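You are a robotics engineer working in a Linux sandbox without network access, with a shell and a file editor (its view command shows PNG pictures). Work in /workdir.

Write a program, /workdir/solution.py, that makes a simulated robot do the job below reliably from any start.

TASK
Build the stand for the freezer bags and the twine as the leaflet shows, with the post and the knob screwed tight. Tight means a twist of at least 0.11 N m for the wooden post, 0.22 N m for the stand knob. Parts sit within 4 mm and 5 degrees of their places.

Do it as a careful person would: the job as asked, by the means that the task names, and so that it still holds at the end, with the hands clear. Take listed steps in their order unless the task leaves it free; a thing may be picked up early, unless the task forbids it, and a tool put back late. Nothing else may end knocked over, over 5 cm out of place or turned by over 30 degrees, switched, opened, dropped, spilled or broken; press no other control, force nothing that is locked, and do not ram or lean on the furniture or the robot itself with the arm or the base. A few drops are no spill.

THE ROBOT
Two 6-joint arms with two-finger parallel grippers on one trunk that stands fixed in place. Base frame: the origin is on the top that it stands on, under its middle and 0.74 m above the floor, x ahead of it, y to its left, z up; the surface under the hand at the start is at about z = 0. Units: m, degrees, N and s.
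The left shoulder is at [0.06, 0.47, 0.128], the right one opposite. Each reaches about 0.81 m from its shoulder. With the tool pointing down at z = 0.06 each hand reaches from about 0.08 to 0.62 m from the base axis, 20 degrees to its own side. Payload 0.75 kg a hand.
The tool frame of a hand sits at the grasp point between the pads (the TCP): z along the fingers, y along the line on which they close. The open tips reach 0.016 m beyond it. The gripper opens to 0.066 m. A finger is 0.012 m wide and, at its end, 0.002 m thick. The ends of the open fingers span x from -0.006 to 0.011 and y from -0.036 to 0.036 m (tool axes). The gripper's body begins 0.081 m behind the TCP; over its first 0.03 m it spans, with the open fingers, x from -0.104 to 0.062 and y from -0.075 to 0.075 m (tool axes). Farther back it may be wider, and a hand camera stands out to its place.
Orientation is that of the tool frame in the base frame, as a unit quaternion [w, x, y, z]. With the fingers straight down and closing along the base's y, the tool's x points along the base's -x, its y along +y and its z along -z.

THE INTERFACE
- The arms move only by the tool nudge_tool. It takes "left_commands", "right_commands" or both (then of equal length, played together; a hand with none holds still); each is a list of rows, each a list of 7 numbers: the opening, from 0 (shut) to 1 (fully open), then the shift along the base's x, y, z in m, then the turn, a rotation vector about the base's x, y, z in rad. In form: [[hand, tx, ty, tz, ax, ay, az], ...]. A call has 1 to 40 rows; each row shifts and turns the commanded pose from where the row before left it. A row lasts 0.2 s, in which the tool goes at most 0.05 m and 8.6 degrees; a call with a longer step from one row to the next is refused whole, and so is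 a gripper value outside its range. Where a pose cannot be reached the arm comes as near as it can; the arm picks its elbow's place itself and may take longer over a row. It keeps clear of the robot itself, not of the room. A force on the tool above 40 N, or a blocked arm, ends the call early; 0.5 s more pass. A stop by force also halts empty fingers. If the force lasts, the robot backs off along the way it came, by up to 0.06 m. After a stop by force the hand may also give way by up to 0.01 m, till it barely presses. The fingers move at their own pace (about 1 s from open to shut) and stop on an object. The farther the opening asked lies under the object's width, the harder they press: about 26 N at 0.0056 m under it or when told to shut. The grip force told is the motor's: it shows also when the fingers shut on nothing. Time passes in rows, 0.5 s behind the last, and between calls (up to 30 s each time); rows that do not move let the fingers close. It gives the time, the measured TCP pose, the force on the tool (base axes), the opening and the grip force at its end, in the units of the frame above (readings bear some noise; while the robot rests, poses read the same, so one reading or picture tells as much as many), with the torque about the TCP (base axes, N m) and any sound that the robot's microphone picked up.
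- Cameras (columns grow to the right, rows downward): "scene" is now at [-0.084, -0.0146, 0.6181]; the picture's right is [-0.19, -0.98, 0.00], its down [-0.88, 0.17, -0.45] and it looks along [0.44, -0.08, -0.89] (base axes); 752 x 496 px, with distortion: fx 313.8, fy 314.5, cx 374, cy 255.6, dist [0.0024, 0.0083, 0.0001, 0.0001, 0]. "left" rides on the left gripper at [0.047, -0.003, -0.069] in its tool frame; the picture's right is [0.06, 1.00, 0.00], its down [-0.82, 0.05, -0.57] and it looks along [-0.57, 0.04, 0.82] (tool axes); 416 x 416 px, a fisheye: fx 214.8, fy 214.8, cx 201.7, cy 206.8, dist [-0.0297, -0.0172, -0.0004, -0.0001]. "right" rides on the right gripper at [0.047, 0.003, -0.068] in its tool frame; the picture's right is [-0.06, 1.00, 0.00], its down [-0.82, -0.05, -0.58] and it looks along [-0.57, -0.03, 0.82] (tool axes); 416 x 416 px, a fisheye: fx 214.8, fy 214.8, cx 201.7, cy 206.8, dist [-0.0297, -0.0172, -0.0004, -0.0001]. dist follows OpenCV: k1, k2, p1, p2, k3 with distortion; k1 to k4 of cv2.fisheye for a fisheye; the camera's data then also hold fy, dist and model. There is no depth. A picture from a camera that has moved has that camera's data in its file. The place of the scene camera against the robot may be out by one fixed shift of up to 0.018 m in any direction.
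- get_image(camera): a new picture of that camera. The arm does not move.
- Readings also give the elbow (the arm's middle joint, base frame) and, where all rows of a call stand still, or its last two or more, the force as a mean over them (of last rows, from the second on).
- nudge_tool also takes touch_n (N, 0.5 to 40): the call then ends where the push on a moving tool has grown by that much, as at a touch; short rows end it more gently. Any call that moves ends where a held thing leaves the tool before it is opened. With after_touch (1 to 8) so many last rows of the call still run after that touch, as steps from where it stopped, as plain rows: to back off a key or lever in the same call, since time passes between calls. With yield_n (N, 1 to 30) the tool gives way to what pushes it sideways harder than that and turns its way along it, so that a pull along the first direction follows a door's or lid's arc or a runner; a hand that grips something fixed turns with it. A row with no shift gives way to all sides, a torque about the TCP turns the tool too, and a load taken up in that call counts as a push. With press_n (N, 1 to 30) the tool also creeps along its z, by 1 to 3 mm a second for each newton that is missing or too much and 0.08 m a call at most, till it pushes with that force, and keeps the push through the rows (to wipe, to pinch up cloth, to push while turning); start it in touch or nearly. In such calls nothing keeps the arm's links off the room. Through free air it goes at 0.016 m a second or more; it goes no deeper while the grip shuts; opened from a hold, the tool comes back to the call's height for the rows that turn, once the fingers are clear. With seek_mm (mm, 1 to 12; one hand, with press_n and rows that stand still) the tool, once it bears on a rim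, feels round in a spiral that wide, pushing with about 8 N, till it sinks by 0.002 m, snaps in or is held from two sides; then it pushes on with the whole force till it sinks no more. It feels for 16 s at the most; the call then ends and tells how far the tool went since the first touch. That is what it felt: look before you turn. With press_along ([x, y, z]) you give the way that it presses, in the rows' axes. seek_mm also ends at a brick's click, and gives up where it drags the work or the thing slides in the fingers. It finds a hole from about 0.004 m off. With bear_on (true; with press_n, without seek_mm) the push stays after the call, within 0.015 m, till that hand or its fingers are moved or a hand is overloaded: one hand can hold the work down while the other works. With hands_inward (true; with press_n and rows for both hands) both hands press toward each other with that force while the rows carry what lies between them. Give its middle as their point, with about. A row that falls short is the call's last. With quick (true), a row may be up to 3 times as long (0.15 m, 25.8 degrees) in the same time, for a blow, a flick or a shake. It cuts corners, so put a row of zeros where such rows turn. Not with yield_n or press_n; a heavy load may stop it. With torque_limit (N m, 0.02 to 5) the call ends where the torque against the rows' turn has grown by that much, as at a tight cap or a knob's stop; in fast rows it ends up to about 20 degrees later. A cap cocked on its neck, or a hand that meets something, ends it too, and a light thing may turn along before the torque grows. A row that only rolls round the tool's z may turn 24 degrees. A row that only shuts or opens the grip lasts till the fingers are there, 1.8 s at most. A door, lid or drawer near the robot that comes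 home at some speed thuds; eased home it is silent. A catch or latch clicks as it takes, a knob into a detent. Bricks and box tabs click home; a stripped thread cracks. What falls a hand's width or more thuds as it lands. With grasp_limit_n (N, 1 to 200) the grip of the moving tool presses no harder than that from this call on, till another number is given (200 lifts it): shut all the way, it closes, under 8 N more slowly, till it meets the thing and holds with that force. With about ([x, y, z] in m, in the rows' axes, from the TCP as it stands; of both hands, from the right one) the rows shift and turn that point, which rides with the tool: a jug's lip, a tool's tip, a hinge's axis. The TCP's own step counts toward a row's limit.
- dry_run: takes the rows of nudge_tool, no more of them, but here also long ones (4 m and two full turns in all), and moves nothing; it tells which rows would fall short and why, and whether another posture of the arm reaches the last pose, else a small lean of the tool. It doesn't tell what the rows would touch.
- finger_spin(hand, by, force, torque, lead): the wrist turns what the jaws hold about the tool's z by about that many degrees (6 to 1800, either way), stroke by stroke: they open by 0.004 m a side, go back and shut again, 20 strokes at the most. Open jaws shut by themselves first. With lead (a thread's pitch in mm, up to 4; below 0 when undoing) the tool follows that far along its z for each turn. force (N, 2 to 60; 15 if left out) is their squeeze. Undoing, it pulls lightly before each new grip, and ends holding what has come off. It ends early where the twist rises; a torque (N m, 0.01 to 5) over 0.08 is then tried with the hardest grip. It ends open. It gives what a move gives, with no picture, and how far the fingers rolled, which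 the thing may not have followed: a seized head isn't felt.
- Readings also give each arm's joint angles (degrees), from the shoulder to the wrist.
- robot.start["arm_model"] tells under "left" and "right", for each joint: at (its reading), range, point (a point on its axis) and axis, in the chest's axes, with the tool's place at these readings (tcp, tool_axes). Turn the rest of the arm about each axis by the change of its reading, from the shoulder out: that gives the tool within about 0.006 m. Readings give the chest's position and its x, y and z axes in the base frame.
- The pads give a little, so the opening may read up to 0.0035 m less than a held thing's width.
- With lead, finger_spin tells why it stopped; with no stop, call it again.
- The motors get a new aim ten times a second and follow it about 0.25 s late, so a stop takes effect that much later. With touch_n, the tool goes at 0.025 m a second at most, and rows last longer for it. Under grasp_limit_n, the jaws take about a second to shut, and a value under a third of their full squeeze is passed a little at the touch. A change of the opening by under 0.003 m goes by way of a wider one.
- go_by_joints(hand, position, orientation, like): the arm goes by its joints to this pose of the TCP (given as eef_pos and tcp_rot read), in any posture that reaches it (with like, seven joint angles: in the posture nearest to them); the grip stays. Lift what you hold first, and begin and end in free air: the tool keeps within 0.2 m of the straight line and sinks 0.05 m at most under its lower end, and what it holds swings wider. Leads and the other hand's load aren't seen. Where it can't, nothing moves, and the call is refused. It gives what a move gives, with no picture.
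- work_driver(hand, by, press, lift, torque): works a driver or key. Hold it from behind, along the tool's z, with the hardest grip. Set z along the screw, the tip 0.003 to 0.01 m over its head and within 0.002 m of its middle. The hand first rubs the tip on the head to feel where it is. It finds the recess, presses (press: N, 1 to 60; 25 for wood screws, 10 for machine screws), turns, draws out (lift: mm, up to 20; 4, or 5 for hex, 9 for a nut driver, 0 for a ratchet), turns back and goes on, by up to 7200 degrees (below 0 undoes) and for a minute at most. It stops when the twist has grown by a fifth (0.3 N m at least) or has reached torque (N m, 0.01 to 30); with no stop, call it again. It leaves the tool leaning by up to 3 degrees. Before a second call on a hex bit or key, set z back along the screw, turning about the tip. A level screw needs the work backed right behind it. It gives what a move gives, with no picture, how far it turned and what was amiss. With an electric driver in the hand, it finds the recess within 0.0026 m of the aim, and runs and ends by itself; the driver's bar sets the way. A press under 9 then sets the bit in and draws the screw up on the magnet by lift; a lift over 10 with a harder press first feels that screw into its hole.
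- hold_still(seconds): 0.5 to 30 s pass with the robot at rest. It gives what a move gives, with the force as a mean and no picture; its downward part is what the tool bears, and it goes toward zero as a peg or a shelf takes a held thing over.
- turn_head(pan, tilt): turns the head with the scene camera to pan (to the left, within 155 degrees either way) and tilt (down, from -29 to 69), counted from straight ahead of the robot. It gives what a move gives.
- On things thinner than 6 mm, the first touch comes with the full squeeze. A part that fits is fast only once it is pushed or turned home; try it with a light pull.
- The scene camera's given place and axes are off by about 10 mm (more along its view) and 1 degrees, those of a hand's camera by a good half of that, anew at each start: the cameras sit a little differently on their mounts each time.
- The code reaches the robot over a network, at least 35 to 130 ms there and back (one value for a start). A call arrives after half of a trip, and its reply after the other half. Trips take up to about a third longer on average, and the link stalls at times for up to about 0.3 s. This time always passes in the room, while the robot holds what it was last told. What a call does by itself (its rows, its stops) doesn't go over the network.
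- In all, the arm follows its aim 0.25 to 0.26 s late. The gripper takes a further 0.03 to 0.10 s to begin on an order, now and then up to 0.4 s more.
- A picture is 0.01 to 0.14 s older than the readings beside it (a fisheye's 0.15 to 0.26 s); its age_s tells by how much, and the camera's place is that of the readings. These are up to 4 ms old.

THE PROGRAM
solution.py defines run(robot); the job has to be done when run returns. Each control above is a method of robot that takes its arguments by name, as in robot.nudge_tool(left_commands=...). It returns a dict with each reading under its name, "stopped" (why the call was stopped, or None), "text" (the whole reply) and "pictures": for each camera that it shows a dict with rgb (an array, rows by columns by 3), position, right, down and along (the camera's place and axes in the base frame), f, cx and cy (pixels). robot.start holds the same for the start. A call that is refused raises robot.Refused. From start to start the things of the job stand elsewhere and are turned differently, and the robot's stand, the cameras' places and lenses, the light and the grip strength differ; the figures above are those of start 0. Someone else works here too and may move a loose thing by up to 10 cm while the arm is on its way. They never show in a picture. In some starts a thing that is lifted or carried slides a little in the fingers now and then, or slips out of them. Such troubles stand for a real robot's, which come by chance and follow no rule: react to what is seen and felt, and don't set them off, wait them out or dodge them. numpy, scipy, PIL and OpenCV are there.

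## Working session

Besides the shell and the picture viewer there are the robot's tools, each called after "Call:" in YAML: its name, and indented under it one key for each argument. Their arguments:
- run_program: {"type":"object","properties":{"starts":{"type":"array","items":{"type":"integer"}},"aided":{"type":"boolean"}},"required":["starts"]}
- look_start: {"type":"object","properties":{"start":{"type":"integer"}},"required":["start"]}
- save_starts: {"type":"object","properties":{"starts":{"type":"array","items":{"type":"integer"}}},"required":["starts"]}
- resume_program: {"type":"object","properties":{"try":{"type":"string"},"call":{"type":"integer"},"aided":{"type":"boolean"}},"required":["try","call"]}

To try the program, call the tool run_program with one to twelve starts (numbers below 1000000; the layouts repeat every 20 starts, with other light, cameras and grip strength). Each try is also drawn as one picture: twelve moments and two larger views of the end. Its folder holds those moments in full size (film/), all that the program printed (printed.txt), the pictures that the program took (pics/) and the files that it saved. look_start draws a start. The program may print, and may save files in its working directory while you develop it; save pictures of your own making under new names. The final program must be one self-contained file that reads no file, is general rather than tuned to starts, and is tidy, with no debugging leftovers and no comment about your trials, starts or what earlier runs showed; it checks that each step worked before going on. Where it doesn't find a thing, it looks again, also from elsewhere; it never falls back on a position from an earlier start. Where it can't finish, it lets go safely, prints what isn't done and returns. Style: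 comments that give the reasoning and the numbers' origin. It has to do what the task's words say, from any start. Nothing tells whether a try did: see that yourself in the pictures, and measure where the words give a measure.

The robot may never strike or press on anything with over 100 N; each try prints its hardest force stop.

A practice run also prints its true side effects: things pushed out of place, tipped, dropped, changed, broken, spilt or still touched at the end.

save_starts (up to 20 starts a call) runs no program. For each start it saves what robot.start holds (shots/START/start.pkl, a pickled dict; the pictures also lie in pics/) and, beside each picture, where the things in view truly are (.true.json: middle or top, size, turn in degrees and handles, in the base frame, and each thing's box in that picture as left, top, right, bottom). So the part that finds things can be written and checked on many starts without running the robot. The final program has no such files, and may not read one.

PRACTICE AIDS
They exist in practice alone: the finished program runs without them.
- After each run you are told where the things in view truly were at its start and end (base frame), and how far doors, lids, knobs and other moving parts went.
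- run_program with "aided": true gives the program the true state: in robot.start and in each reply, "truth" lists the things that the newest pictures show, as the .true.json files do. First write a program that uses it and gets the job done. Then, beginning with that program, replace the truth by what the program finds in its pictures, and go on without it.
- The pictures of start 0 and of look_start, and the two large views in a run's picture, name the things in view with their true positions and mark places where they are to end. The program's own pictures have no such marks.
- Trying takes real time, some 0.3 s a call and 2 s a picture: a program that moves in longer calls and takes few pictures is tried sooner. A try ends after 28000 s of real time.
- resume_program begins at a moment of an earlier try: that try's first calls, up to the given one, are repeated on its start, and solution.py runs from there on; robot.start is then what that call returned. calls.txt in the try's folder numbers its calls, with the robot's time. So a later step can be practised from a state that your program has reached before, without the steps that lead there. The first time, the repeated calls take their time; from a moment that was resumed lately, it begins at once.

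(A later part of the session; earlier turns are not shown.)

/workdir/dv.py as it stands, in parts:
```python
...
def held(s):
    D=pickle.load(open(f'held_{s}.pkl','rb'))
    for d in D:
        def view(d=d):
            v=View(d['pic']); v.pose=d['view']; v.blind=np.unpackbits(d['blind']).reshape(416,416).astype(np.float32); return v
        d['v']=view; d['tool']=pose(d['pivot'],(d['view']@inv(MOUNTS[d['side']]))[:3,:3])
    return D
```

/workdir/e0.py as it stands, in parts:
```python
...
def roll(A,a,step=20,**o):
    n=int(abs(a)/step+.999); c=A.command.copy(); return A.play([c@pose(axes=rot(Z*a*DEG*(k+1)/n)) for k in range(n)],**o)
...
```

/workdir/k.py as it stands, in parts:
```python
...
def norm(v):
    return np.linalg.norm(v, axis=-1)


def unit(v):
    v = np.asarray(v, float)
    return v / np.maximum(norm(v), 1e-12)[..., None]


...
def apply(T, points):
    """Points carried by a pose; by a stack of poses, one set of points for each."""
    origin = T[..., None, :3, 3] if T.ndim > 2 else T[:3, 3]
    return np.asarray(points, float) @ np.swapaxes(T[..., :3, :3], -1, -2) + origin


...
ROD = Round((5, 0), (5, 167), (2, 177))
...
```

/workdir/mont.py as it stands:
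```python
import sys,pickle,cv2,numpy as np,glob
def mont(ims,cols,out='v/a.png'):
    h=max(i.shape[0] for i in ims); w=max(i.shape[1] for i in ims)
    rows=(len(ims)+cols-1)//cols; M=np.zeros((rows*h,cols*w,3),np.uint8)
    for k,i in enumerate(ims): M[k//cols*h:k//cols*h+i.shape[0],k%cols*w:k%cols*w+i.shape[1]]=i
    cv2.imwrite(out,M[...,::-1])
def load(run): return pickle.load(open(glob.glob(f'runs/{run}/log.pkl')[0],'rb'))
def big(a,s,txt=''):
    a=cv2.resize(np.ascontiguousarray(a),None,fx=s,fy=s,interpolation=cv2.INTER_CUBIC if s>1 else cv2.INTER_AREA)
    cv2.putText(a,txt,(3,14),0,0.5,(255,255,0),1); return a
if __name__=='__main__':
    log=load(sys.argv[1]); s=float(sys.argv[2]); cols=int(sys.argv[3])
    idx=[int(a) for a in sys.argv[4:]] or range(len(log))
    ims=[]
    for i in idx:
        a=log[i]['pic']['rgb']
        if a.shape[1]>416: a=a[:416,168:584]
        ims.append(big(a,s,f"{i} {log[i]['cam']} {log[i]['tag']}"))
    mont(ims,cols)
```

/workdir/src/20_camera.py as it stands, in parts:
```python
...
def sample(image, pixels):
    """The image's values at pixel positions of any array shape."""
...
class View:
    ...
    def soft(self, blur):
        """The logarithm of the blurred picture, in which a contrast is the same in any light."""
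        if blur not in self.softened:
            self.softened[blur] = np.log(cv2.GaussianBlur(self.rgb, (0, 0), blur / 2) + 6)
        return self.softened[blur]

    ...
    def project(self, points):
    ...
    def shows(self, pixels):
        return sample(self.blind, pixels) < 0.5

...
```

View /workdir/v/a.png

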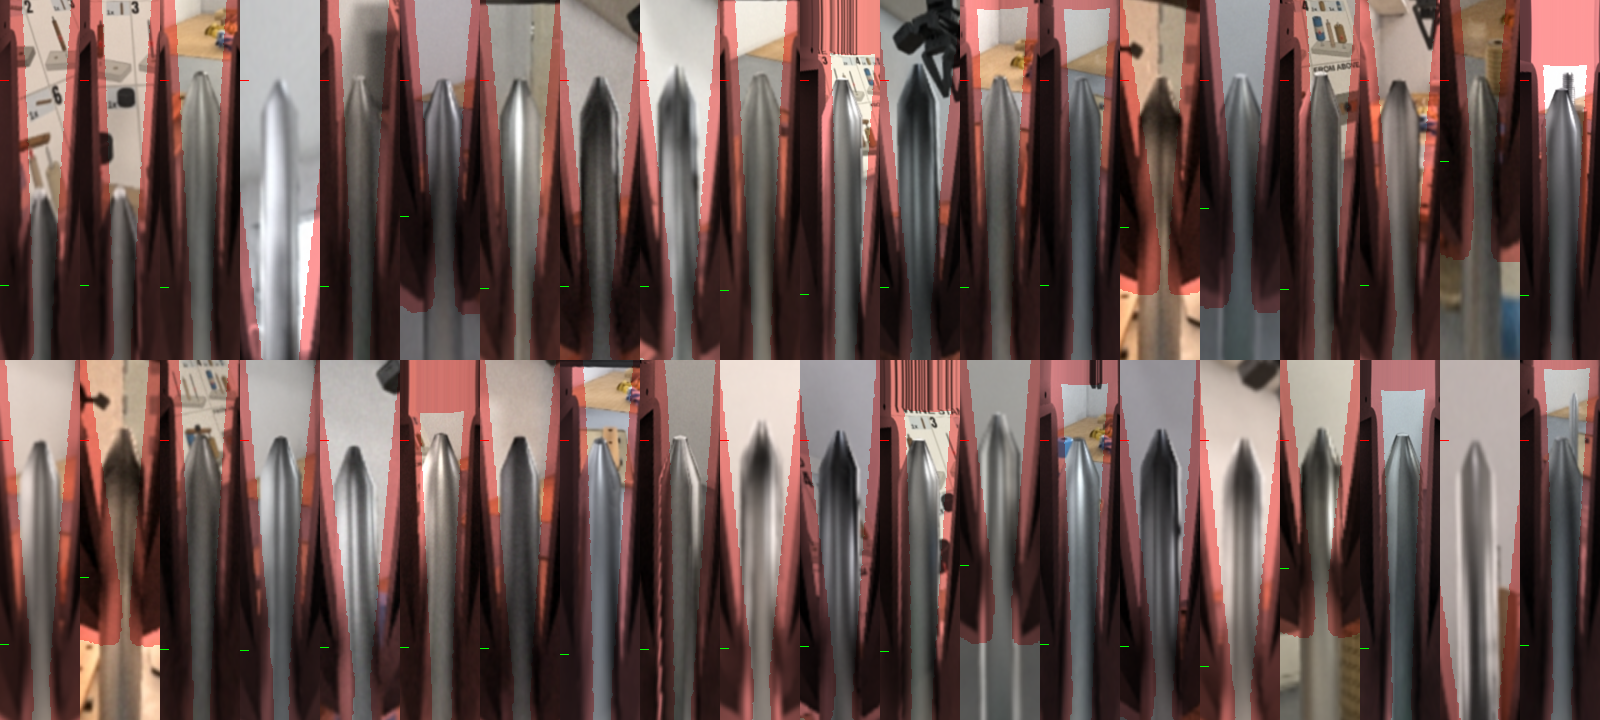

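```bash
cd /workdir && cat > t47.py <<'E'
from dv import *
D=[d for d in held('ROD_POINT') if d['tilt']<=3 and (abs(d['err'][2])<5 or d['run']=='046_start219')]
out=[]
for d in D:
    v=d['v'](); T=d['guess']; ax=T[:3,2]; tip=apply(T,Z*ROD.height); u=unit(np.cross(ax,v.eye-tip))
    true=(apply(d['pose'],Z*ROD.height)-tip)@ax*1000
    if d['run']=='046_start219' and d['n']<310: true=-28
    s=np.arange(-100,50,.5)[:,None,None]/1000; w=np.arange(-7,7.1,.5)[None,:,None]/1000
    px=v.project(tip+s*ax+w*u); out.append((sample(v.soft(1),px),v.shows(px),true,d['run'],d['n'],(d['pivot']-tip)@ax*1000))
pickle.dump(out,open('strips.pkl','wb')); print(len(out))
E
python3 t47.py; cat > t48.py <<'E'
import pickle,numpy as np,itertools
S=pickle.load(open('strips.pkl','rb')); s=np.arange(-100,50,.5); w=np.arange(-7,7.1,.5)
def curve(im,ok,lanes,sat):
    E=[];W=[]
    for u in lanes:
        j=np.argmin(abs(w-u)); off=int(round(max(abs(u)-2,0)*10/3*2))
        c=np.linalg.norm(np.roll(im[:,j],off+2,0)-np.roll(im[:,j],off-2,0),axis=-1); E.append(np.sqrt(np.minimum(c/sat,1))); W.append(np.roll(ok[:,j],off))
    return np.mean(E,0)
def detect(e,offs,gapmm,span,bonus,lam,mode):
    hs=np.arange(-48,8,.5); idx=np.round((hs+offs+100)*2).astype(int); idx=np.clip(idx,0,len(e)-1)
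    win=np.clip(idx[:,None]-np.arange(gapmm*2,(gapmm+span)*2),20,None)
    below=e[win].max(1) if mode=='max' else e[win].mean(1)
    sc=e[idx]-lam*below+bonus*np.exp(-(hs/4)**2/2)
    return hs[sc.argmax()]+offs,sc.max()
if __name__=='__main__':
  for lanes,sat in itertools.product([[-3.5,-3,-2.5,-1.5,-.5,.5,1.5,2.5,3,3.5],[-3,-2,-1,0,1,2,3]],[.15,.3,.6]):
    E=[curve(im,ok,lanes,sat) for im,ok,*_ in S]
    for g,span,bonus,lam,mode in [(12,40,.15,1,'max'),(8,40,.15,1,'max'),(5,40,.15,1,'max'),(8,40,.15,1.5,'max'),(8,40,.25,1.5,'max'),(5,25,.15,2,'mean')]:
        r=[]
        for slide in (0,8,15,25,35):
            err=np.array([detect(e,x[2]+slide if slide else 0,g,span,bonus,lam,mode)[0]-x[2] for e,x in zip(E,S)]); r.append(f'{np.sum(err<-4)}/{np.sum(err>4)}')
        print(len(lanes),sat,g,span,bonus,lam,mode,r)
E
python3 t48.py
```

```text
633
10 0.15 12 40 0.15 1 max ['120/1', '231/69', '264/33', '213/63', '165/76']
10 0.15 8 40 0.15 1 max ['133/0', '280/35', '285/23', '247/59', '189/73']
10 0.15 5 40 0.15 1 max ['134/0', '312/20', '322/23', '283/61', '215/72']
10 0.15 8 40 0.15 1.5 max ['280/0', '365/13', '346/12', '292/27', '246/38']
10 0.15 8 40 0.25 1.5 max ['159/0', '328/50', '338/27', '275/73', '219/82']
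10 0.15 5 25 0.15 2 mean ['257/0', '416/12', '378/82', '189/307', '77/448']
10 0.3 12 40 0.15 1 max ['70/1', '118/38', '120/13', '102/18', '95/22']
10 0.3 8 40 0.15 1 max ['85/0', '155/21', '169/5', '159/14', '146/19']
10 0.3 5 40 0.15 1 max ['103/0', '195/9', '207/4', '204/15', '180/17']
10 0.3 8 40 0.15 1.5 max ['163/0', '234/10', '215/4', '208/5', '191/9']
10 0.3 8 40 0.25 1.5 max ['100/0', '209/25', '215/4', '207/11', '191/15']
10 0.3 5 25 0.15 2 mean ['115/0', '203/10', '205/26', '120/205', '61/320']
10 0.6 12 40 0.15 1 max ['26/1', '49/40', '43/15', '36/20', '28/26']
10 0.6 8 40 0.15 1 max ['31/2', '65/24', '65/15', '61/22', '52/29']
10 0.6 5 40 0.15 1 max ['53/1', '87/13', '99/7', '97/18', '88/23']
10 0.6 8 40 0.15 1.5 max ['79/0', '112/18', '122/6', '112/6', '100/8']
10 0.6 8 40 0.25 1.5 max ['41/1', '103/32', '121/10', '111/11', '96/15']
10 0.6 5 25 0.15 2 mean ['32/0', '70/23', '62/20', '42/142', '20/224']
7 0.15 12 40 0.15 1 max ['165/1', '278/87', '297/37', '238/71', '210/84']
7 0.15 8 40 0.15 1 max ['181/1', '301/52', '323/26', '265/65', '217/86']
7 0.15 5 40 0.15 1 max ['219/0', '373/21', '381/22', '333/68', '241/96']
7 0.15 8 40 0.15 1.5 max ['303/0', '396/20', '397/11', '330/28', '278/38']
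7 0.15 8 40 0.25 1.5 max ['196/0', '357/57', '386/32', '312/71', '245/87']
7 0.15 5 25 0.15 2 mean ['336/0', '473/10', '432/67', '232/293', '106/423']
7 0.3 12 40 0.15 1 max ['104/1', '164/51', '175/15', '162/25', '159/25']
7 0.3 8 40 0.15 1 max ['138/2', '197/28', '210/8', '201/20', '188/21']
7 0.3 5 40 0.15 1 max ['163/4', '247/11', '266/7', '262/19', '223/24']
7 0.3 8 40 0.15 1.5 max ['200/1', '271/15', '277/1', '264/5', '242/5']
7 0.3 8 40 0.25 1.5 max ['149/1', '248/31', '276/2', '260/14', '237/12']
7 0.3 5 25 0.15 2 mean ['139/0', '251/11', '256/32', '163/186', '87/316']
7 0.6 12 40 0.15 1 max ['40/3', '71/52', '74/26', '73/32', '64/34']
7 0.6 8 40 0.15 1 max ['44/6', '83/34', '91/21', '92/31', '71/35']
7 0.6 5 40 0.15 1 max ['69/3', '120/17', '130/19', '133/33', '111/33']
7 0.6 8 40 0.15 1.5 max ['102/5', '145/24', '149/11', '152/10', '133/12']
7 0.6 8 40 0.25 1.5 max ['58/3', '137/33', '148/13', '149/17', '132/16']
7 0.6 5 25 0.15 2 mean ['36/4', '80/31', '87/41', '67/159', '26/224']
```

```bash
cd /workdir && wc -l src/* && cat build.sh && cat ed.py
```

```text
   146 src/10_geometry.py
   265 src/20_camera.py
   206 src/30_shapes.py
    66 src/35_hand.py
   285 src/40_find.py
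   272 src/50_robot.py
   158 src/60_plan.py
   489 src/70_skills.py
   199 src/80_job.py
  2086 total
#!/bin/sh
cd /workdir; cat src/*.py > k.py
if [ "$1" = dev ]; then shift; cat k.py dev.py "$@" > solution.py; else cp k.py solution.py; fi
python3 -c "import ast;ast.parse(open('solution.py').read())"
import glob
def sub(n,a,b):
    f=glob.glob(f'/workdir/src/{n}*')[0] if str(n)[0].isdigit() else '/workdir/'+n; s=open(f).read()
    assert s.count(a)==1,(f,s.count(a),a[:70]); open(f,'w').write(s.replace(a,b))
def between(n,a,z,b):
    "replace from the start of a up to (not including) z"
    f=glob.glob(f'/workdir/src/{n}*')[0] if str(n)[0].isdigit() else '/workdir/'+n; s=open(f).read()
    assert s.count(a)==1,(f,s.count(a),a[:70]); i=s.index(a); j=s.index(z,i+1) if z else len(s); open(f,'w').write(s[:i]+b+s[j:])
```

```bash
cd /workdir && cat src/70_skills*
```

```text
# ---------------------------------------------------------------- one hand's work

# The wrist rolls this far to either side in a stroke; further on its motor nears the forearm.
STROKE = 145 * DEG
PITCH = 0.00125  # of the studs' M8 thread


def pointedness(view, T):
    """How much better a point explains the upper end of a rod at T than a blunt end does.

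    The mirror's streaks all run along the rod, so only changes along its length count. They are
    taken in lanes, which end one after the other at a point; two lanes beside the rod take out
    the edges behind it. Held upright, a point gets about 0 and a foot -0.2 to -0.4."""
    axis, tip = T[:3, 2], apply(T, Z * ROD.height)
    lanes = np.outer([-6.3, -4, -3.2, -0.7, 0.7, 3.2, 4, 6.3], unit(np.cross(axis, view.eye - tip)))
    ends = np.arange(-6, 6, 0.5)[:, None, None] - [[7, 7, 5, 0, 0, 5, 7, 7], [1, 1, 0.5, 0, 0, 0.5, 1, 1]]
    before, after = (sample(view.soft(1), view.project(tip + (lanes + (ends + step)[..., None] * axis) / 1000))
                     for step in (-1, 1))
    changes = np.sqrt(np.minimum(norm(after - before) / 0.15, 1))
    pointed, blunt = np.max(changes @ [-1, 1, 1, 1, 1, 1, 1, -1], 0) / 6
    return pointed - blunt


def handiest(tools, costs):
    if costs.min() == np.inf:
        raise Trouble("the hand can't get to where it has to be")
    return tools[costs.argmin()]


class Worker:
    """Takes, seats and screws parts with one arm, checking each move with that hand's camera."""

    def __init__(self, arm, world, bearings):
        self.arm, self.world, self.bearings = arm, world, bearings
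        self.planner = Planner(arm, world)
        # Out of the scene camera's way and of the other arm's, and above all parts.
        self.home = pose([0.28, np.sign(SHOULDERS[arm.side][1]) * 0.42, 0.28], DOWN)
        self.random = np.random.default_rng(0)
        self.way_out = None  # while the hand is down among things: the height at which it is free

    def rise(self, height):
        """Straight up. A load is steered by its foot, which would jam in the rack otherwise."""
        arm = self.arm
        tool, point = shifted(arm.tool, Z * height), arm.grip[:3, 3] if arm.load else 0 * Z
        if not any(arm.glide(tool, point) for _ in range(3)):
            raise Trouble(f"the {arm.side} hand is caught")

    def leave(self):
        height, self.way_out = self.way_out, None
        if height is not None and height > self.arm.tool[2, 3]:
            self.rise(height - self.arm.tool[2, 3])

    def travel(self, tool):
        self.leave()
        self.arm.trim = np.eye(4)
        # If there is no way from here, the next attempt begins a little higher.
        self.way_out = min(self.arm.tool[2, 3] + 0.04, 0.33)
        route, self.way_out = self.planner.route(tool), None
        for q in route:
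            self.arm.swing_to(q)

    def wake(self):
        """Takes the hand home, over all parts since none is known yet, and finds its camera's place on it."""
        arm = self.arm
        arm.anchor()
        # The shoulder alone raises it, which works at any reach.
        lift = max((self.home - arm.tool)[2, 3], 0) / norm(arm.tool[:3, 3] - SHOULDERS[arm.side])
        arm.swing_to(arm.angles - [0, lift, 0, 0, 0, 0])
        self.withdraw()
        arm.jaws(FULL_OPENING)
        # Of two pictures, the one that shows the fingers more clearly counts.
        views = View(arm.link.robot.start["pictures"][arm.side]), arm.link.picture(arm.side)
        arm.mount = max((find_mount(view, arm.side, arm.width) for view in views), key=first)[1]

    def withdraw(self):
        if norm(gap(self.arm.tool, self.home, self.home[:3, 3]) * [1, 1, 1, 0.2, 0.2, 0.2]) > 0.03:
            self.travel(self.home)
            self.arm.anchor()

    def look_out(self, inward):
        """A view from high over the table, with the arm turned inward by an angle."""
        shoulder = SHOULDERS[self.arm.side]
        bearing = -np.sign(shoulder[1]) * inward
        self.arm.jaws(FULL_OPENING)
        self.travel(pose(shoulder * FLAT + rot(Z * bearing) @ [0.34, 0, 0.27], aimed(bearing, -0.2, 0)))
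        view = self.arm.look()
        self.withdraw()
        return view

    def calibrate(self):
        """Looks at the base with the wrist rolled three ways, which tells the joints' errors apart."""
        arm, centre = self.arm, self.world.stand.foot
        outward = unit((centre - SHOULDERS[arm.side]) * FLAT)
        for height, roll in ((0.18, -90), (0.18, 90), (0.18, 0), (0.11, 0)):
            back, up = grid(np.arange(0, 0.2, 0.02), np.arange(0, 0.1, 0.02)).T
            tools = pose(centre - np.outer(back, outward) + np.outer(height + up, Z),
                         aimed(arm.bearing(centre), 0, roll * DEG))
            # Not calibrated yet, the hand may be 3 cm from where it is read.
            cramped = self.planner.room(arm.motors(tools), arm.width).min(-1) < 0.04
            self.travel(handiest(tools, self.planner.costs(tools, 0.02, arm.width) + 20 * (back + up) + 9 * cramped))
            self.sight(arm.look(), needed=True)

    def sight(self, view, needed=False):
        """Finds the stand in a view of this hand's camera, and tells whether it did."""
        arm = self.arm
        load = [Thing(arm.load.shape, arm.tool @ arm.grip)] if arm.load else []
        found = self.bearings.sight(arm, view, self.world.things(self.world.stand) + load)
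        if needed and not found:
            raise Trouble("the base is not where it was")
        return found

    def spot(self, view, part, shifts, tilt=DEG):
        """Finds a part close to where it is thought to be, and tells whether it did."""
        turns = [tilt, tilt, 0 if part.upright(part.pose) else 3 * DEG]
        fit = search(view, part.shape, part.pose, doubt(shifts, turns), self.world.things(part),
                     apply(part.pose, part.middle))
        if fit.support > 0.5:
            part.pose = fit.pose
        return fit.support > 0.5

    def holds(self, width):
        # The pads give, so the opening reads up to 3.5 mm less than the width.
        return width - 0.0045 < self.arm.width < width + 0.002

    def see_load(self, view):
        """Finds how the part sits in the fingers. Flat pads only let it slide and turn between them."""
        arm, part = self.arm, self.arm.load
        if not self.holds(part.shape.width):
            raise Trouble(f"the {part.name} has slipped")
        fits = []
        for T, slide in ((arm.tool @ arm.taken, 0.001), (arm.tool @ arm.grip, 0.008)):
            shape, covariance = part.shape, doubt([slide, 0.0005, slide], [0.01, 15 * slide, 0.01], arm.tool[:3, :3])
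            if shape is ROD:
                shape, covariance = ROD_POINT, doubt([0.0007, 0.0007, slide], 0, T[:3, :3])
            fits.append(search(view, shape, T, covariance, pivot=arm.tool[:3, 3]))
        slid = fits[1].support > fits[0].support + 0.15
        fit = fits[int(slid)]
        if fit.support < 0.4:
            raise Trouble(f"the {part.name} does not show in the fingers")
        arm.grip = inv(arm.tool) @ fit.pose
        if slid:
            arm.taken = arm.grip

    def see_point(self, view):
        """Makes sure that a rod which had fallen is held point up; its ends show much better now than they did."""
        arm = self.arm
        if arm.load.fallen and pointedness(view, arm.tool @ arm.grip) < -0.16:
            arm.grip = arm.taken = arm.load.either_end(arm.grip)[1]
            raise Trouble("the rod is held point down")

    def see_foot(self, view):
        """Finds how a rod leans in the fingers, from what its foot hides of the socket under it."""
        arm = self.arm
        disc = grid(*[np.arange(-0.014, 0.0141, 0.0008)] * 2, [BASE_TOP - SOCKET_FLOOR])
        socket, disc = norm(disc[:, :2]) < 0.008, apply(self.world.goal(arm.load), disc)
        pixels = view.project(disc)
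        if not np.all(view.shows(pixels[socket]) & in_sight(view.eye, disc[socket], [self.world.stand])):
            return
        blue = sample(view.rgb, pixels)[:, 2]
        # Brass and bore have about 20 % of the marble's blue, the rod 60 %.
        bare = np.clip((0.4 - blue[socket] / np.percentile(blue[~socket], 70)) / 0.15, -1, 1)
        tilts = grid(np.arange(-1.5, 1.6, 0.15), np.arange(-8, 8.1, 0.15), [0]) * DEG
        grips = pose(axes=Rotation.from_rotvec(tilts).as_matrix()) @ arm.grip
        # In each rod's own frame: how near each ray comes to the axis, above the foot.
        points, eye = apply(inv(arm.tool @ grips), disc[socket]), apply(inv(arm.tool @ grips), [view.eye])
        rays = points - eye
        nearest = -np.sum(eye * rays * FLAT, -1) / norm(rays * FLAT) ** 2
        passes = norm((eye + rays * np.minimum(nearest, -eye[..., 2] / rays[..., 2])[..., None]) * FLAT)
        merit = np.mean(bare * np.clip((passes - ROD.radius) / 0.0005, -1, 1), 1)
        arm.grip = grips[np.argmax(merit - norm(tilts / DEG * [0.03, 0.01, 0]))]

    def reach(self, tool, part):
        """Lowers the open hand round a part. If the fingertips touch down a little early, they back off."""
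        arm = self.arm
        arm.settle(tool, within=0.003)
        if not arm.glide(tool):
            if (arm.tool - tool)[2, 3] > 0.004:
                raise Trouble(f"the fingers met something at the {part.name}")
            self.rise(0.002)

    def locate(self, part):
        """Finds a part from above. For one in the rack, the rack's sharp edges are the surer guide."""
        view, tray = self.arm.look(), self.world.post_tray
        if not self.world.in_rack(part):
            return self.spot(view, part, [0.008, 0.008, 0.002])
        fit = search(view, tray.shape, tray.pose, doubt([0.008, 0.008, 0.002], np.array([0.5, 0.5, 2]) * DEG),
                     self.world.things(tray))
        if fit.support < 0.5:
            return False
        tray.pose = fit.pose
        part.pose = shifted(part.pose, self.world.racked(part)[:3, 3] - part.foot)
        return self.spot(view, part, [0.0015, 0.0015, 0.001], 1.2 * DEG)

    def prise(self, ways):
        """Frees a jammed load by tipping it over the edge of its foot, to the first of the ways with room.

        A straight pull would lift the light tray; this way the foot pins it down. The side of the
        load is over the rim at 15 degrees, and lags the hand by 6 more."""
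        arm, shape, T = self.arm, self.arm.load.shape, self.arm.tool @ self.arm.grip
        for way in ways:
            tools = np.array([turned(arm.tool, np.cross(Z, way) * angle * DEG, T[:3, 3] + way * shape.radius)
                              for angle in range(0, 30, 2)])
            room = self.world.crowding(apply(tools[-1] @ arm.grip, along_axis(0.6, 0.8, 1) * shape.height))
            if room.min() > shape.radius and self.planner.costs(tools, 0.04, arm.width).max() < 20:
                # Aimed 10 mm lower, the hand presses with about 12 N.
                sunk = shifted(tools, -along_axis(*np.minimum(0.004 * np.arange(len(tools)), 0.01)))
                return arm.play([forward(arm.side, q + np.mean(arm.slack(q), 0)) for q in arm.motors(sunk)])

    def take(self, part, tool):
        """Picks a part up. It looks from above and again before closing, in case it was moved."""
        arm, grasp, lift = self.arm, inv(part.pose) @ tool, rise_out(part)
        arm.jaws(FULL_OPENING)
        self.travel(shifted(tool, Z * rise_over(part, part.pose, tool)))
        if not self.locate(part):
            raise part.lost()
        self.way_out = arm.tool[2, 3]
        arm.jaws(part.opening)
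        self.reach(shifted(part.pose @ grasp, Z * 0.008), part)
        if not self.spot(arm.look(), part, [0.0015, 0.0015, 0.001], 0.5 * DEG):
            raise part.lost()
        self.reach(part.pose @ grasp, part)
        arm.settle(part.pose @ grasp)
        arm.grip = arm.taken = squeezed(part, inv(arm.tool) @ part.pose)
        ways, arm.load = self.world.unjamming(part), part
        part.forget()
        part.left_pointing = 0 * Z
        arm.jaws(0)
        if not self.holds(part.shape.width):
            raise Trouble(f"the fingers missed the {part.name}")
        self.prise(ways)
        self.way_out = arm.tool[2, 3] + lift
        self.leave()

    def let_go(self):
        arm, part = self.arm, self.arm.load
        part.pose, arm.load = arm.tool @ arm.grip, None
        part.left_pointing = part.pose[:3, 2]
        self.way_out = arm.tool[2, 3] + rise_over(part, part.pose, arm.tool)
        arm.jaws(part.opening)
        self.leave()

    def set_down(self):
        """Puts the load on the table, or as near to it as the fingertips allow."""
        arm, part = self.arm, self.arm.load
        for height in np.linspace(0, 0.03, 6):
            (cost,), (tool,) = self.planner.parking(part, inv(arm.grip)[None], height)
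            if cost < np.inf:
                self.travel(shifted(tool, Z * 0.04))
                arm.glide(shifted(tool, -Z * 0.004), arm.grip[:3, 3])
                return self.let_go()
        raise Trouble(f"there is no place to set the {part.name} down")

    def aim(self):
        """The tool pose nearest to the present one that has the load at its goal."""
        arm, part = self.arm, self.arm.load
        goal = self.world.goal(part)
        turn = heading((inv(goal) @ arm.tool @ arm.grip)[:3, 0])
        return goal @ spin(Z, turn if part.upright(goal) else np.round(turn / np.pi) * np.pi) @ inv(arm.grip)

    def showing(self, view, tool, thing):
        """How much of a thing's outline would show from a tool pose, past the load and the fingers in view."""
        arm = self.arm
        view.pose = tool @ arm.mount
        points = apply(thing.pose, thing.shape.outline(apply(inv(thing.pose), view.eye))[:, 0])
        screens = self.world.things(thing) + ([Thing(arm.load.shape, tool @ arm.grip)] if arm.load else [])
        return np.sum(in_sight(view.eye, points[view.shows(view.project(points))], screens))

    def approach(self):
        """Brings the load near its seat, to where the stand shows well and a slide on the way does no harm."""
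        arm, part = self.arm, self.arm.load
        view = arm.look()
        self.see_load(view)
        (cost,), (tool,) = self.planner.seating(part, inv(arm.grip)[None])
        if cost == np.inf:
            self.set_down()
            raise Trouble(f"the {part.name} has to be gripped another way")
        asides, balls = grid(*[np.linspace(-0.09, 0.09, 5)] * 2, [0, 0.025]), part.shape.balls()
        tools = shifted(tool, asides + Z * (part.seat.entry + HOVER))
        room = self.world.distance(apply(shifted(tools, -0.025 * Z) @ arm.grip, balls[:, :3])) - balls[:, 3]
        costs = self.planner.costs(tools, 0.01, arm.width) + 30 * norm(asides) + 20 * (room.min(1) < 0.005)
        for k in np.flatnonzero(costs < np.inf):
            costs[k] += 600 / (self.showing(view, tools[k], self.world.stand) + 1)
        self.travel(handiest(tools, costs))
        view = arm.look()
        self.see_load(view)
        self.sight(view, needed=True)

    def line_up(self):
        """Holds the load over its seat, and looks again until that changes nothing."""
        arm, part = self.arm, self.arm.load
        for _ in range(5):
            tool, foot = shifted(self.aim(), Z * (part.seat.entry + HOVER)), arm.grip[:3, 3]
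            arm.glide(shifted(arm.tool, Z * max(gap(arm.tool, tool, apply(arm.tool, foot))[2], 0)))
            arm.settle(tool, foot, 0.002)
            arm.glide(tool, foot)
            view = arm.look()
            self.see_load(view)
            self.sight(view)
            if part.shape is ROD:
                self.see_point(view)
                self.see_foot(view)
            if norm(gap(tool, self.aim(), apply(tool, foot))[:2]) < 0.0015:
                break

    def lower(self, height, aside=0 * X):
        """Takes the load down to a height over its goal and, unless it bears on something, centres it."""
        arm = self.arm
        tool, foot = shifted(self.aim(), aside + Z * height), arm.grip[:3, 3]
        if arm.glide(tool, foot) and height > 0:
            arm.settle(tool, foot, 0.0006)

    def height_left(self):
        """How high the load is over its goal. It may have stayed behind and slid in the fingers."""
        arm, view = self.arm, self.arm.look()
        self.see_load(view)
        self.sight(view)
        return (arm.tool @ arm.grip - self.world.goal(arm.load))[2, 3]

    def seat(self):
        """Puts the load onto its stud, socket or rod, as far down as it goes by itself."""
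        arm, part = self.arm, self.arm.load
        entry, loose = part.seat.entry, part.seat.play > 0.001
        self.approach()
        # Should it bear on the rim, it is tried again a little to each side.
        for count, aside in enumerate(np.vstack([0 * X, 0 * X, X, -X, Y, -Y]) * 0.0015):
            self.line_up()
            self.way_out = arm.tool[2, 3]
            self.lower(entry + 0.003, aside)
            # A threaded part goes down till it bears; let go of sooner, it would tip. One with
            # play on its rod stops short, to be centred anew after the long way down, and is let
            # go of just over the base: bearing on that, the soft arm would push it aside.
            self.lower(0.01 if loose else -0.003 if part.seat.thread else 0)
            if self.height_left() < (0.02 if loose else min(entry / 2, 0.006) + 0.0002 * count):
                if loose:
                    self.lower(0.005)
                part.on_stand = True
                return self.let_go()
            self.leave()
        raise Trouble(f"the {part.name} does not go down")

    def lookout(self, view, part, asides=np.zeros((1, 3))):
        """Tool poses, the asides apart, from which a part shows well, and the stand if it is on that."""
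        arm, middle = self.arm, apply(part.pose, part.middle)
        draws = self.random.uniform([-0.7, -0.2, -2, 0, 0.09], [0.7, 0.8, 2, 0.05, 0.19], (100, 5))
        tools = np.array([pose(middle + asides, aimed(arm.bearing(middle) + turn, lean, roll)) @ pose([-x, 0, -z])
                          for turn, lean, roll, x, z in draws])
        costs = self.planner.costs(tools, 0.01, arm.width).mean(1) + 20 * draws[:, 4]
        costs[self.planner.room(arm.motors(tools), arm.width).min((1, 2)) < 0.025] = np.inf
        for k in np.flatnonzero(costs < np.inf):
            for thing in [part, self.world.stand][:1 + part.on_stand]:
                costs[k] += 600 / (min(self.showing(view, tool, thing) for tool in tools[k]) + 1)
        return handiest(tools, costs)

    def examine(self, part):
        """Finds from three places how a part rests that may have fallen: it can lean on things, either end up."""
        arm, views = self.arm, []
        arm.jaws(FULL_OPENING)
        for tool in self.lookout(arm.look(), part, arc(0 * Z, 0.03, 3)[:, 0]):
            self.travel(tool)
            views.append(arm.look())
        guesses = [part.pose]
        if part.shape in (ROLL, SPOOL, KNOB):
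            # From afar these stout ones look much the same on any side.
            turns = [0 * X, *arc(0 * Z, 90 * DEG, 4, half=90 * DEG)[:, 0]]
            guesses += [pose(apply(part.pose, part.middle), rot(turn)) @ pose(-part.middle) for turn in turns]
        # The scene camera places it to about 12 mm, but less well along its length. The rack holds it plumb.
        shifts, screens = 0.012 + 0.12 * part.middle, self.world.things(part)
        turns = 0.5 * DEG if self.world.in_rack(part) else 10 * DEG
        fits = max((triangulate(2 * views, part.shape, T, doubt(shifts, turns, T[:3, :3]), screens)[3:]
                    for guess in guesses for T in part.either_end(guess)),
                   key=lambda fits: sum(2 * fit.count - fit.visible for fit in fits))
        # The part itself gets 0.7 and more, a chance likeness up to 0.55.
        if np.mean([fit.support for fit in fits]) < 0.62:
            raise part.lost()
        part.pose, part.fallen = self.world.surfaced(part, fits[-1].pose, views[-1].eye), True
        if part.shape is ROD:
            # One that stands has not turned over, and one that the hand has laid down is as it was left.
            known = Z if part.upright(part.pose) else part.left_pointing
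            part.pose = max(part.either_end(part.pose),
                            key=lambda T: T[:3, 2] @ known + np.mean([pointedness(view, T) for view in views]))
        part.on_stand = self.world.over_seat(part)

    def measure(self, view, part):
        """How far a part on the stand is from its seat, in the base's frame; None if the view doesn't tell."""
        part.pose = self.world.goal(part)
        if norm(part.foot - view.eye) > 0.35 or not self.sight(view):
            return None
        part.pose = self.world.goal(part)
        if not self.spot(view, part, [part.seat.play, part.seat.play, 0.002], 0.3 * DEG):
            return None
        return apply(inv(self.world.stand.pose @ part.seat.pose) @ part.pose, part.middle) - part.middle

    def inspect(self, part):
        """The same, from where the hand is or else from up to three other places; infinite if it isn't there."""
        for others in (3, 2, 1, 0):
            view = self.arm.look()
            if (offset := self.measure(view, part)) is not None:
                return offset
            if others:
                self.travel(self.lookout(view, part)[0])
        self.sight(view, needed=True)
        return np.full(3, np.inf)

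    def screw_pose(self, part, T):
        """The tool upright on a part's axis, at the start of a stroke."""
        hold = apply(T, Z * max(part.holds[0], FINGERTIP + 0.006))
        return pose(hold, aimed(self.arm.bearing(hold), 0, -STROKE))

    def draw_base(self, shift):
        """Slides the base along the table by its stud. At 1.4 kg it is too heavy to lift."""
        arm, stand = self.arm, self.world.stand
        goal = stand.foot + shift
        # The fingertips stay 4 mm over the marble.
        axes = [aimed(arm.bearing(goal), lean, 0) for lean in (0, 0.2, 0.4)]
        tools = pose(stand.foot + Z * (BASE_TOP + 0.008), axes) @ pose(-Z * (FINGERTIP - 0.004))
        grasp = inv(stand.pose) @ handiest(tools, self.planner.costs(tools, 0.04, 0.03))
        arm.jaws(0.03)
        self.travel(shifted(stand.pose @ grasp, Z * 0.04))
        self.sight(arm.look(), needed=True)
        self.way_out = arm.tool[2, 3]
        arm.glide(stand.pose @ grasp)
        arm.settle(stand.pose @ grasp)
        arm.jaws(0)
        if not self.holds(0.008):
            raise Trouble("the fingers missed the base's stud")
        offset = stand.foot - arm.tool[:3, 3]
        # The soft arm has to be led by some 30 mm before the base follows.
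        for _ in range(int((norm(shift) + 0.05) / 0.008)):
            left = (goal - offset - arm.tool[:3, 3]) * FLAT
            if left @ unit(shift) < 0.004:
                break
            arm.play([shifted(arm.command, share * unit(left)) for share in (0.004, 0.008)])
        arm.relax()
        stand.pose = shifted(stand.pose, (arm.tool[:3, 3] + offset - stand.foot) * FLAT)
        arm.jaws(0.03)
        self.way_out += 0.03
        self.leave()
        self.sight(arm.look(), needed=True)

    def screw(self, part):
        """Screws a part down, stroke by stroke, till it is tight.

        The stand tips under a few newtons at this height, so the hand is centred by eye for
        each stroke, and lifts off the part while it rolls back."""
        arm, goal, twists = self.arm, self.world.goal(part), []
        tool = self.screw_pose(part, goal)
        arm.jaws(part.opening)
        self.travel(shifted(tool, Z * rise_over(part, goal, tool)))
        self.way_out = arm.tool[2, 3]
        for _ in range(int(part.seat.thread / PITCH * np.pi / STROKE) + 4):
            if self.measure(arm.look(), part) is None:
                raise Trouble(f"the {part.name} does not show on the stand")
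            tool = self.screw_pose(part, part.pose)
            self.reach(tool, part)
            arm.settle(tool, within=0.0005)
            arm.relax()
            arm.jaws(0)
            if not self.holds(part.shape.width):
                raise Trouble(f"the fingers missed the {part.name}")
            tight = self.turn(part.seat, twists)
            arm.jaws(part.opening)
            if tight:
                return self.leave()
            self.rise(0.012)
            arm.roll_to(-STROKE)
        raise Trouble(f"the {part.name} does not get tight")

    def turn(self, seat, twists):
        """One stroke; True if the part is tight. twists gathers the readings since it has come home.

        From there the twist rises over 20 degrees to a firm stop. The post, too, is taken to that
        stop, or else the knob would turn it on and carry the yoke round. So the wrist goes on till
        it reads 0.5 N m, or has turned twice that far with the pads slipping. Its friction adds
        about a quarter and 0.03 N m to a reading."""
        arm = self.arm
        angle = joints(arm.side, arm.command)[5]
        while angle < STROKE - DEG:
            free = 2 * np.pi * (seat.thread / PITCH - 0.8)  # the last turn goes in steps
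            step = min(4 * DEG if twists else max(free, 12 * DEG), STROKE - angle)
            angle += step
            arm.roll_to(angle, 12 * DEG)
            seat.thread = max(seat.thread - PITCH * step / (2 * np.pi), 0)
            if arm.twist > 0.1:
                twists.append(arm.twist)
                if max(twists) > (0.5 if len(twists) < 12 else 1.25 * seat.torque + 0.03):
                    return True
        return False
```

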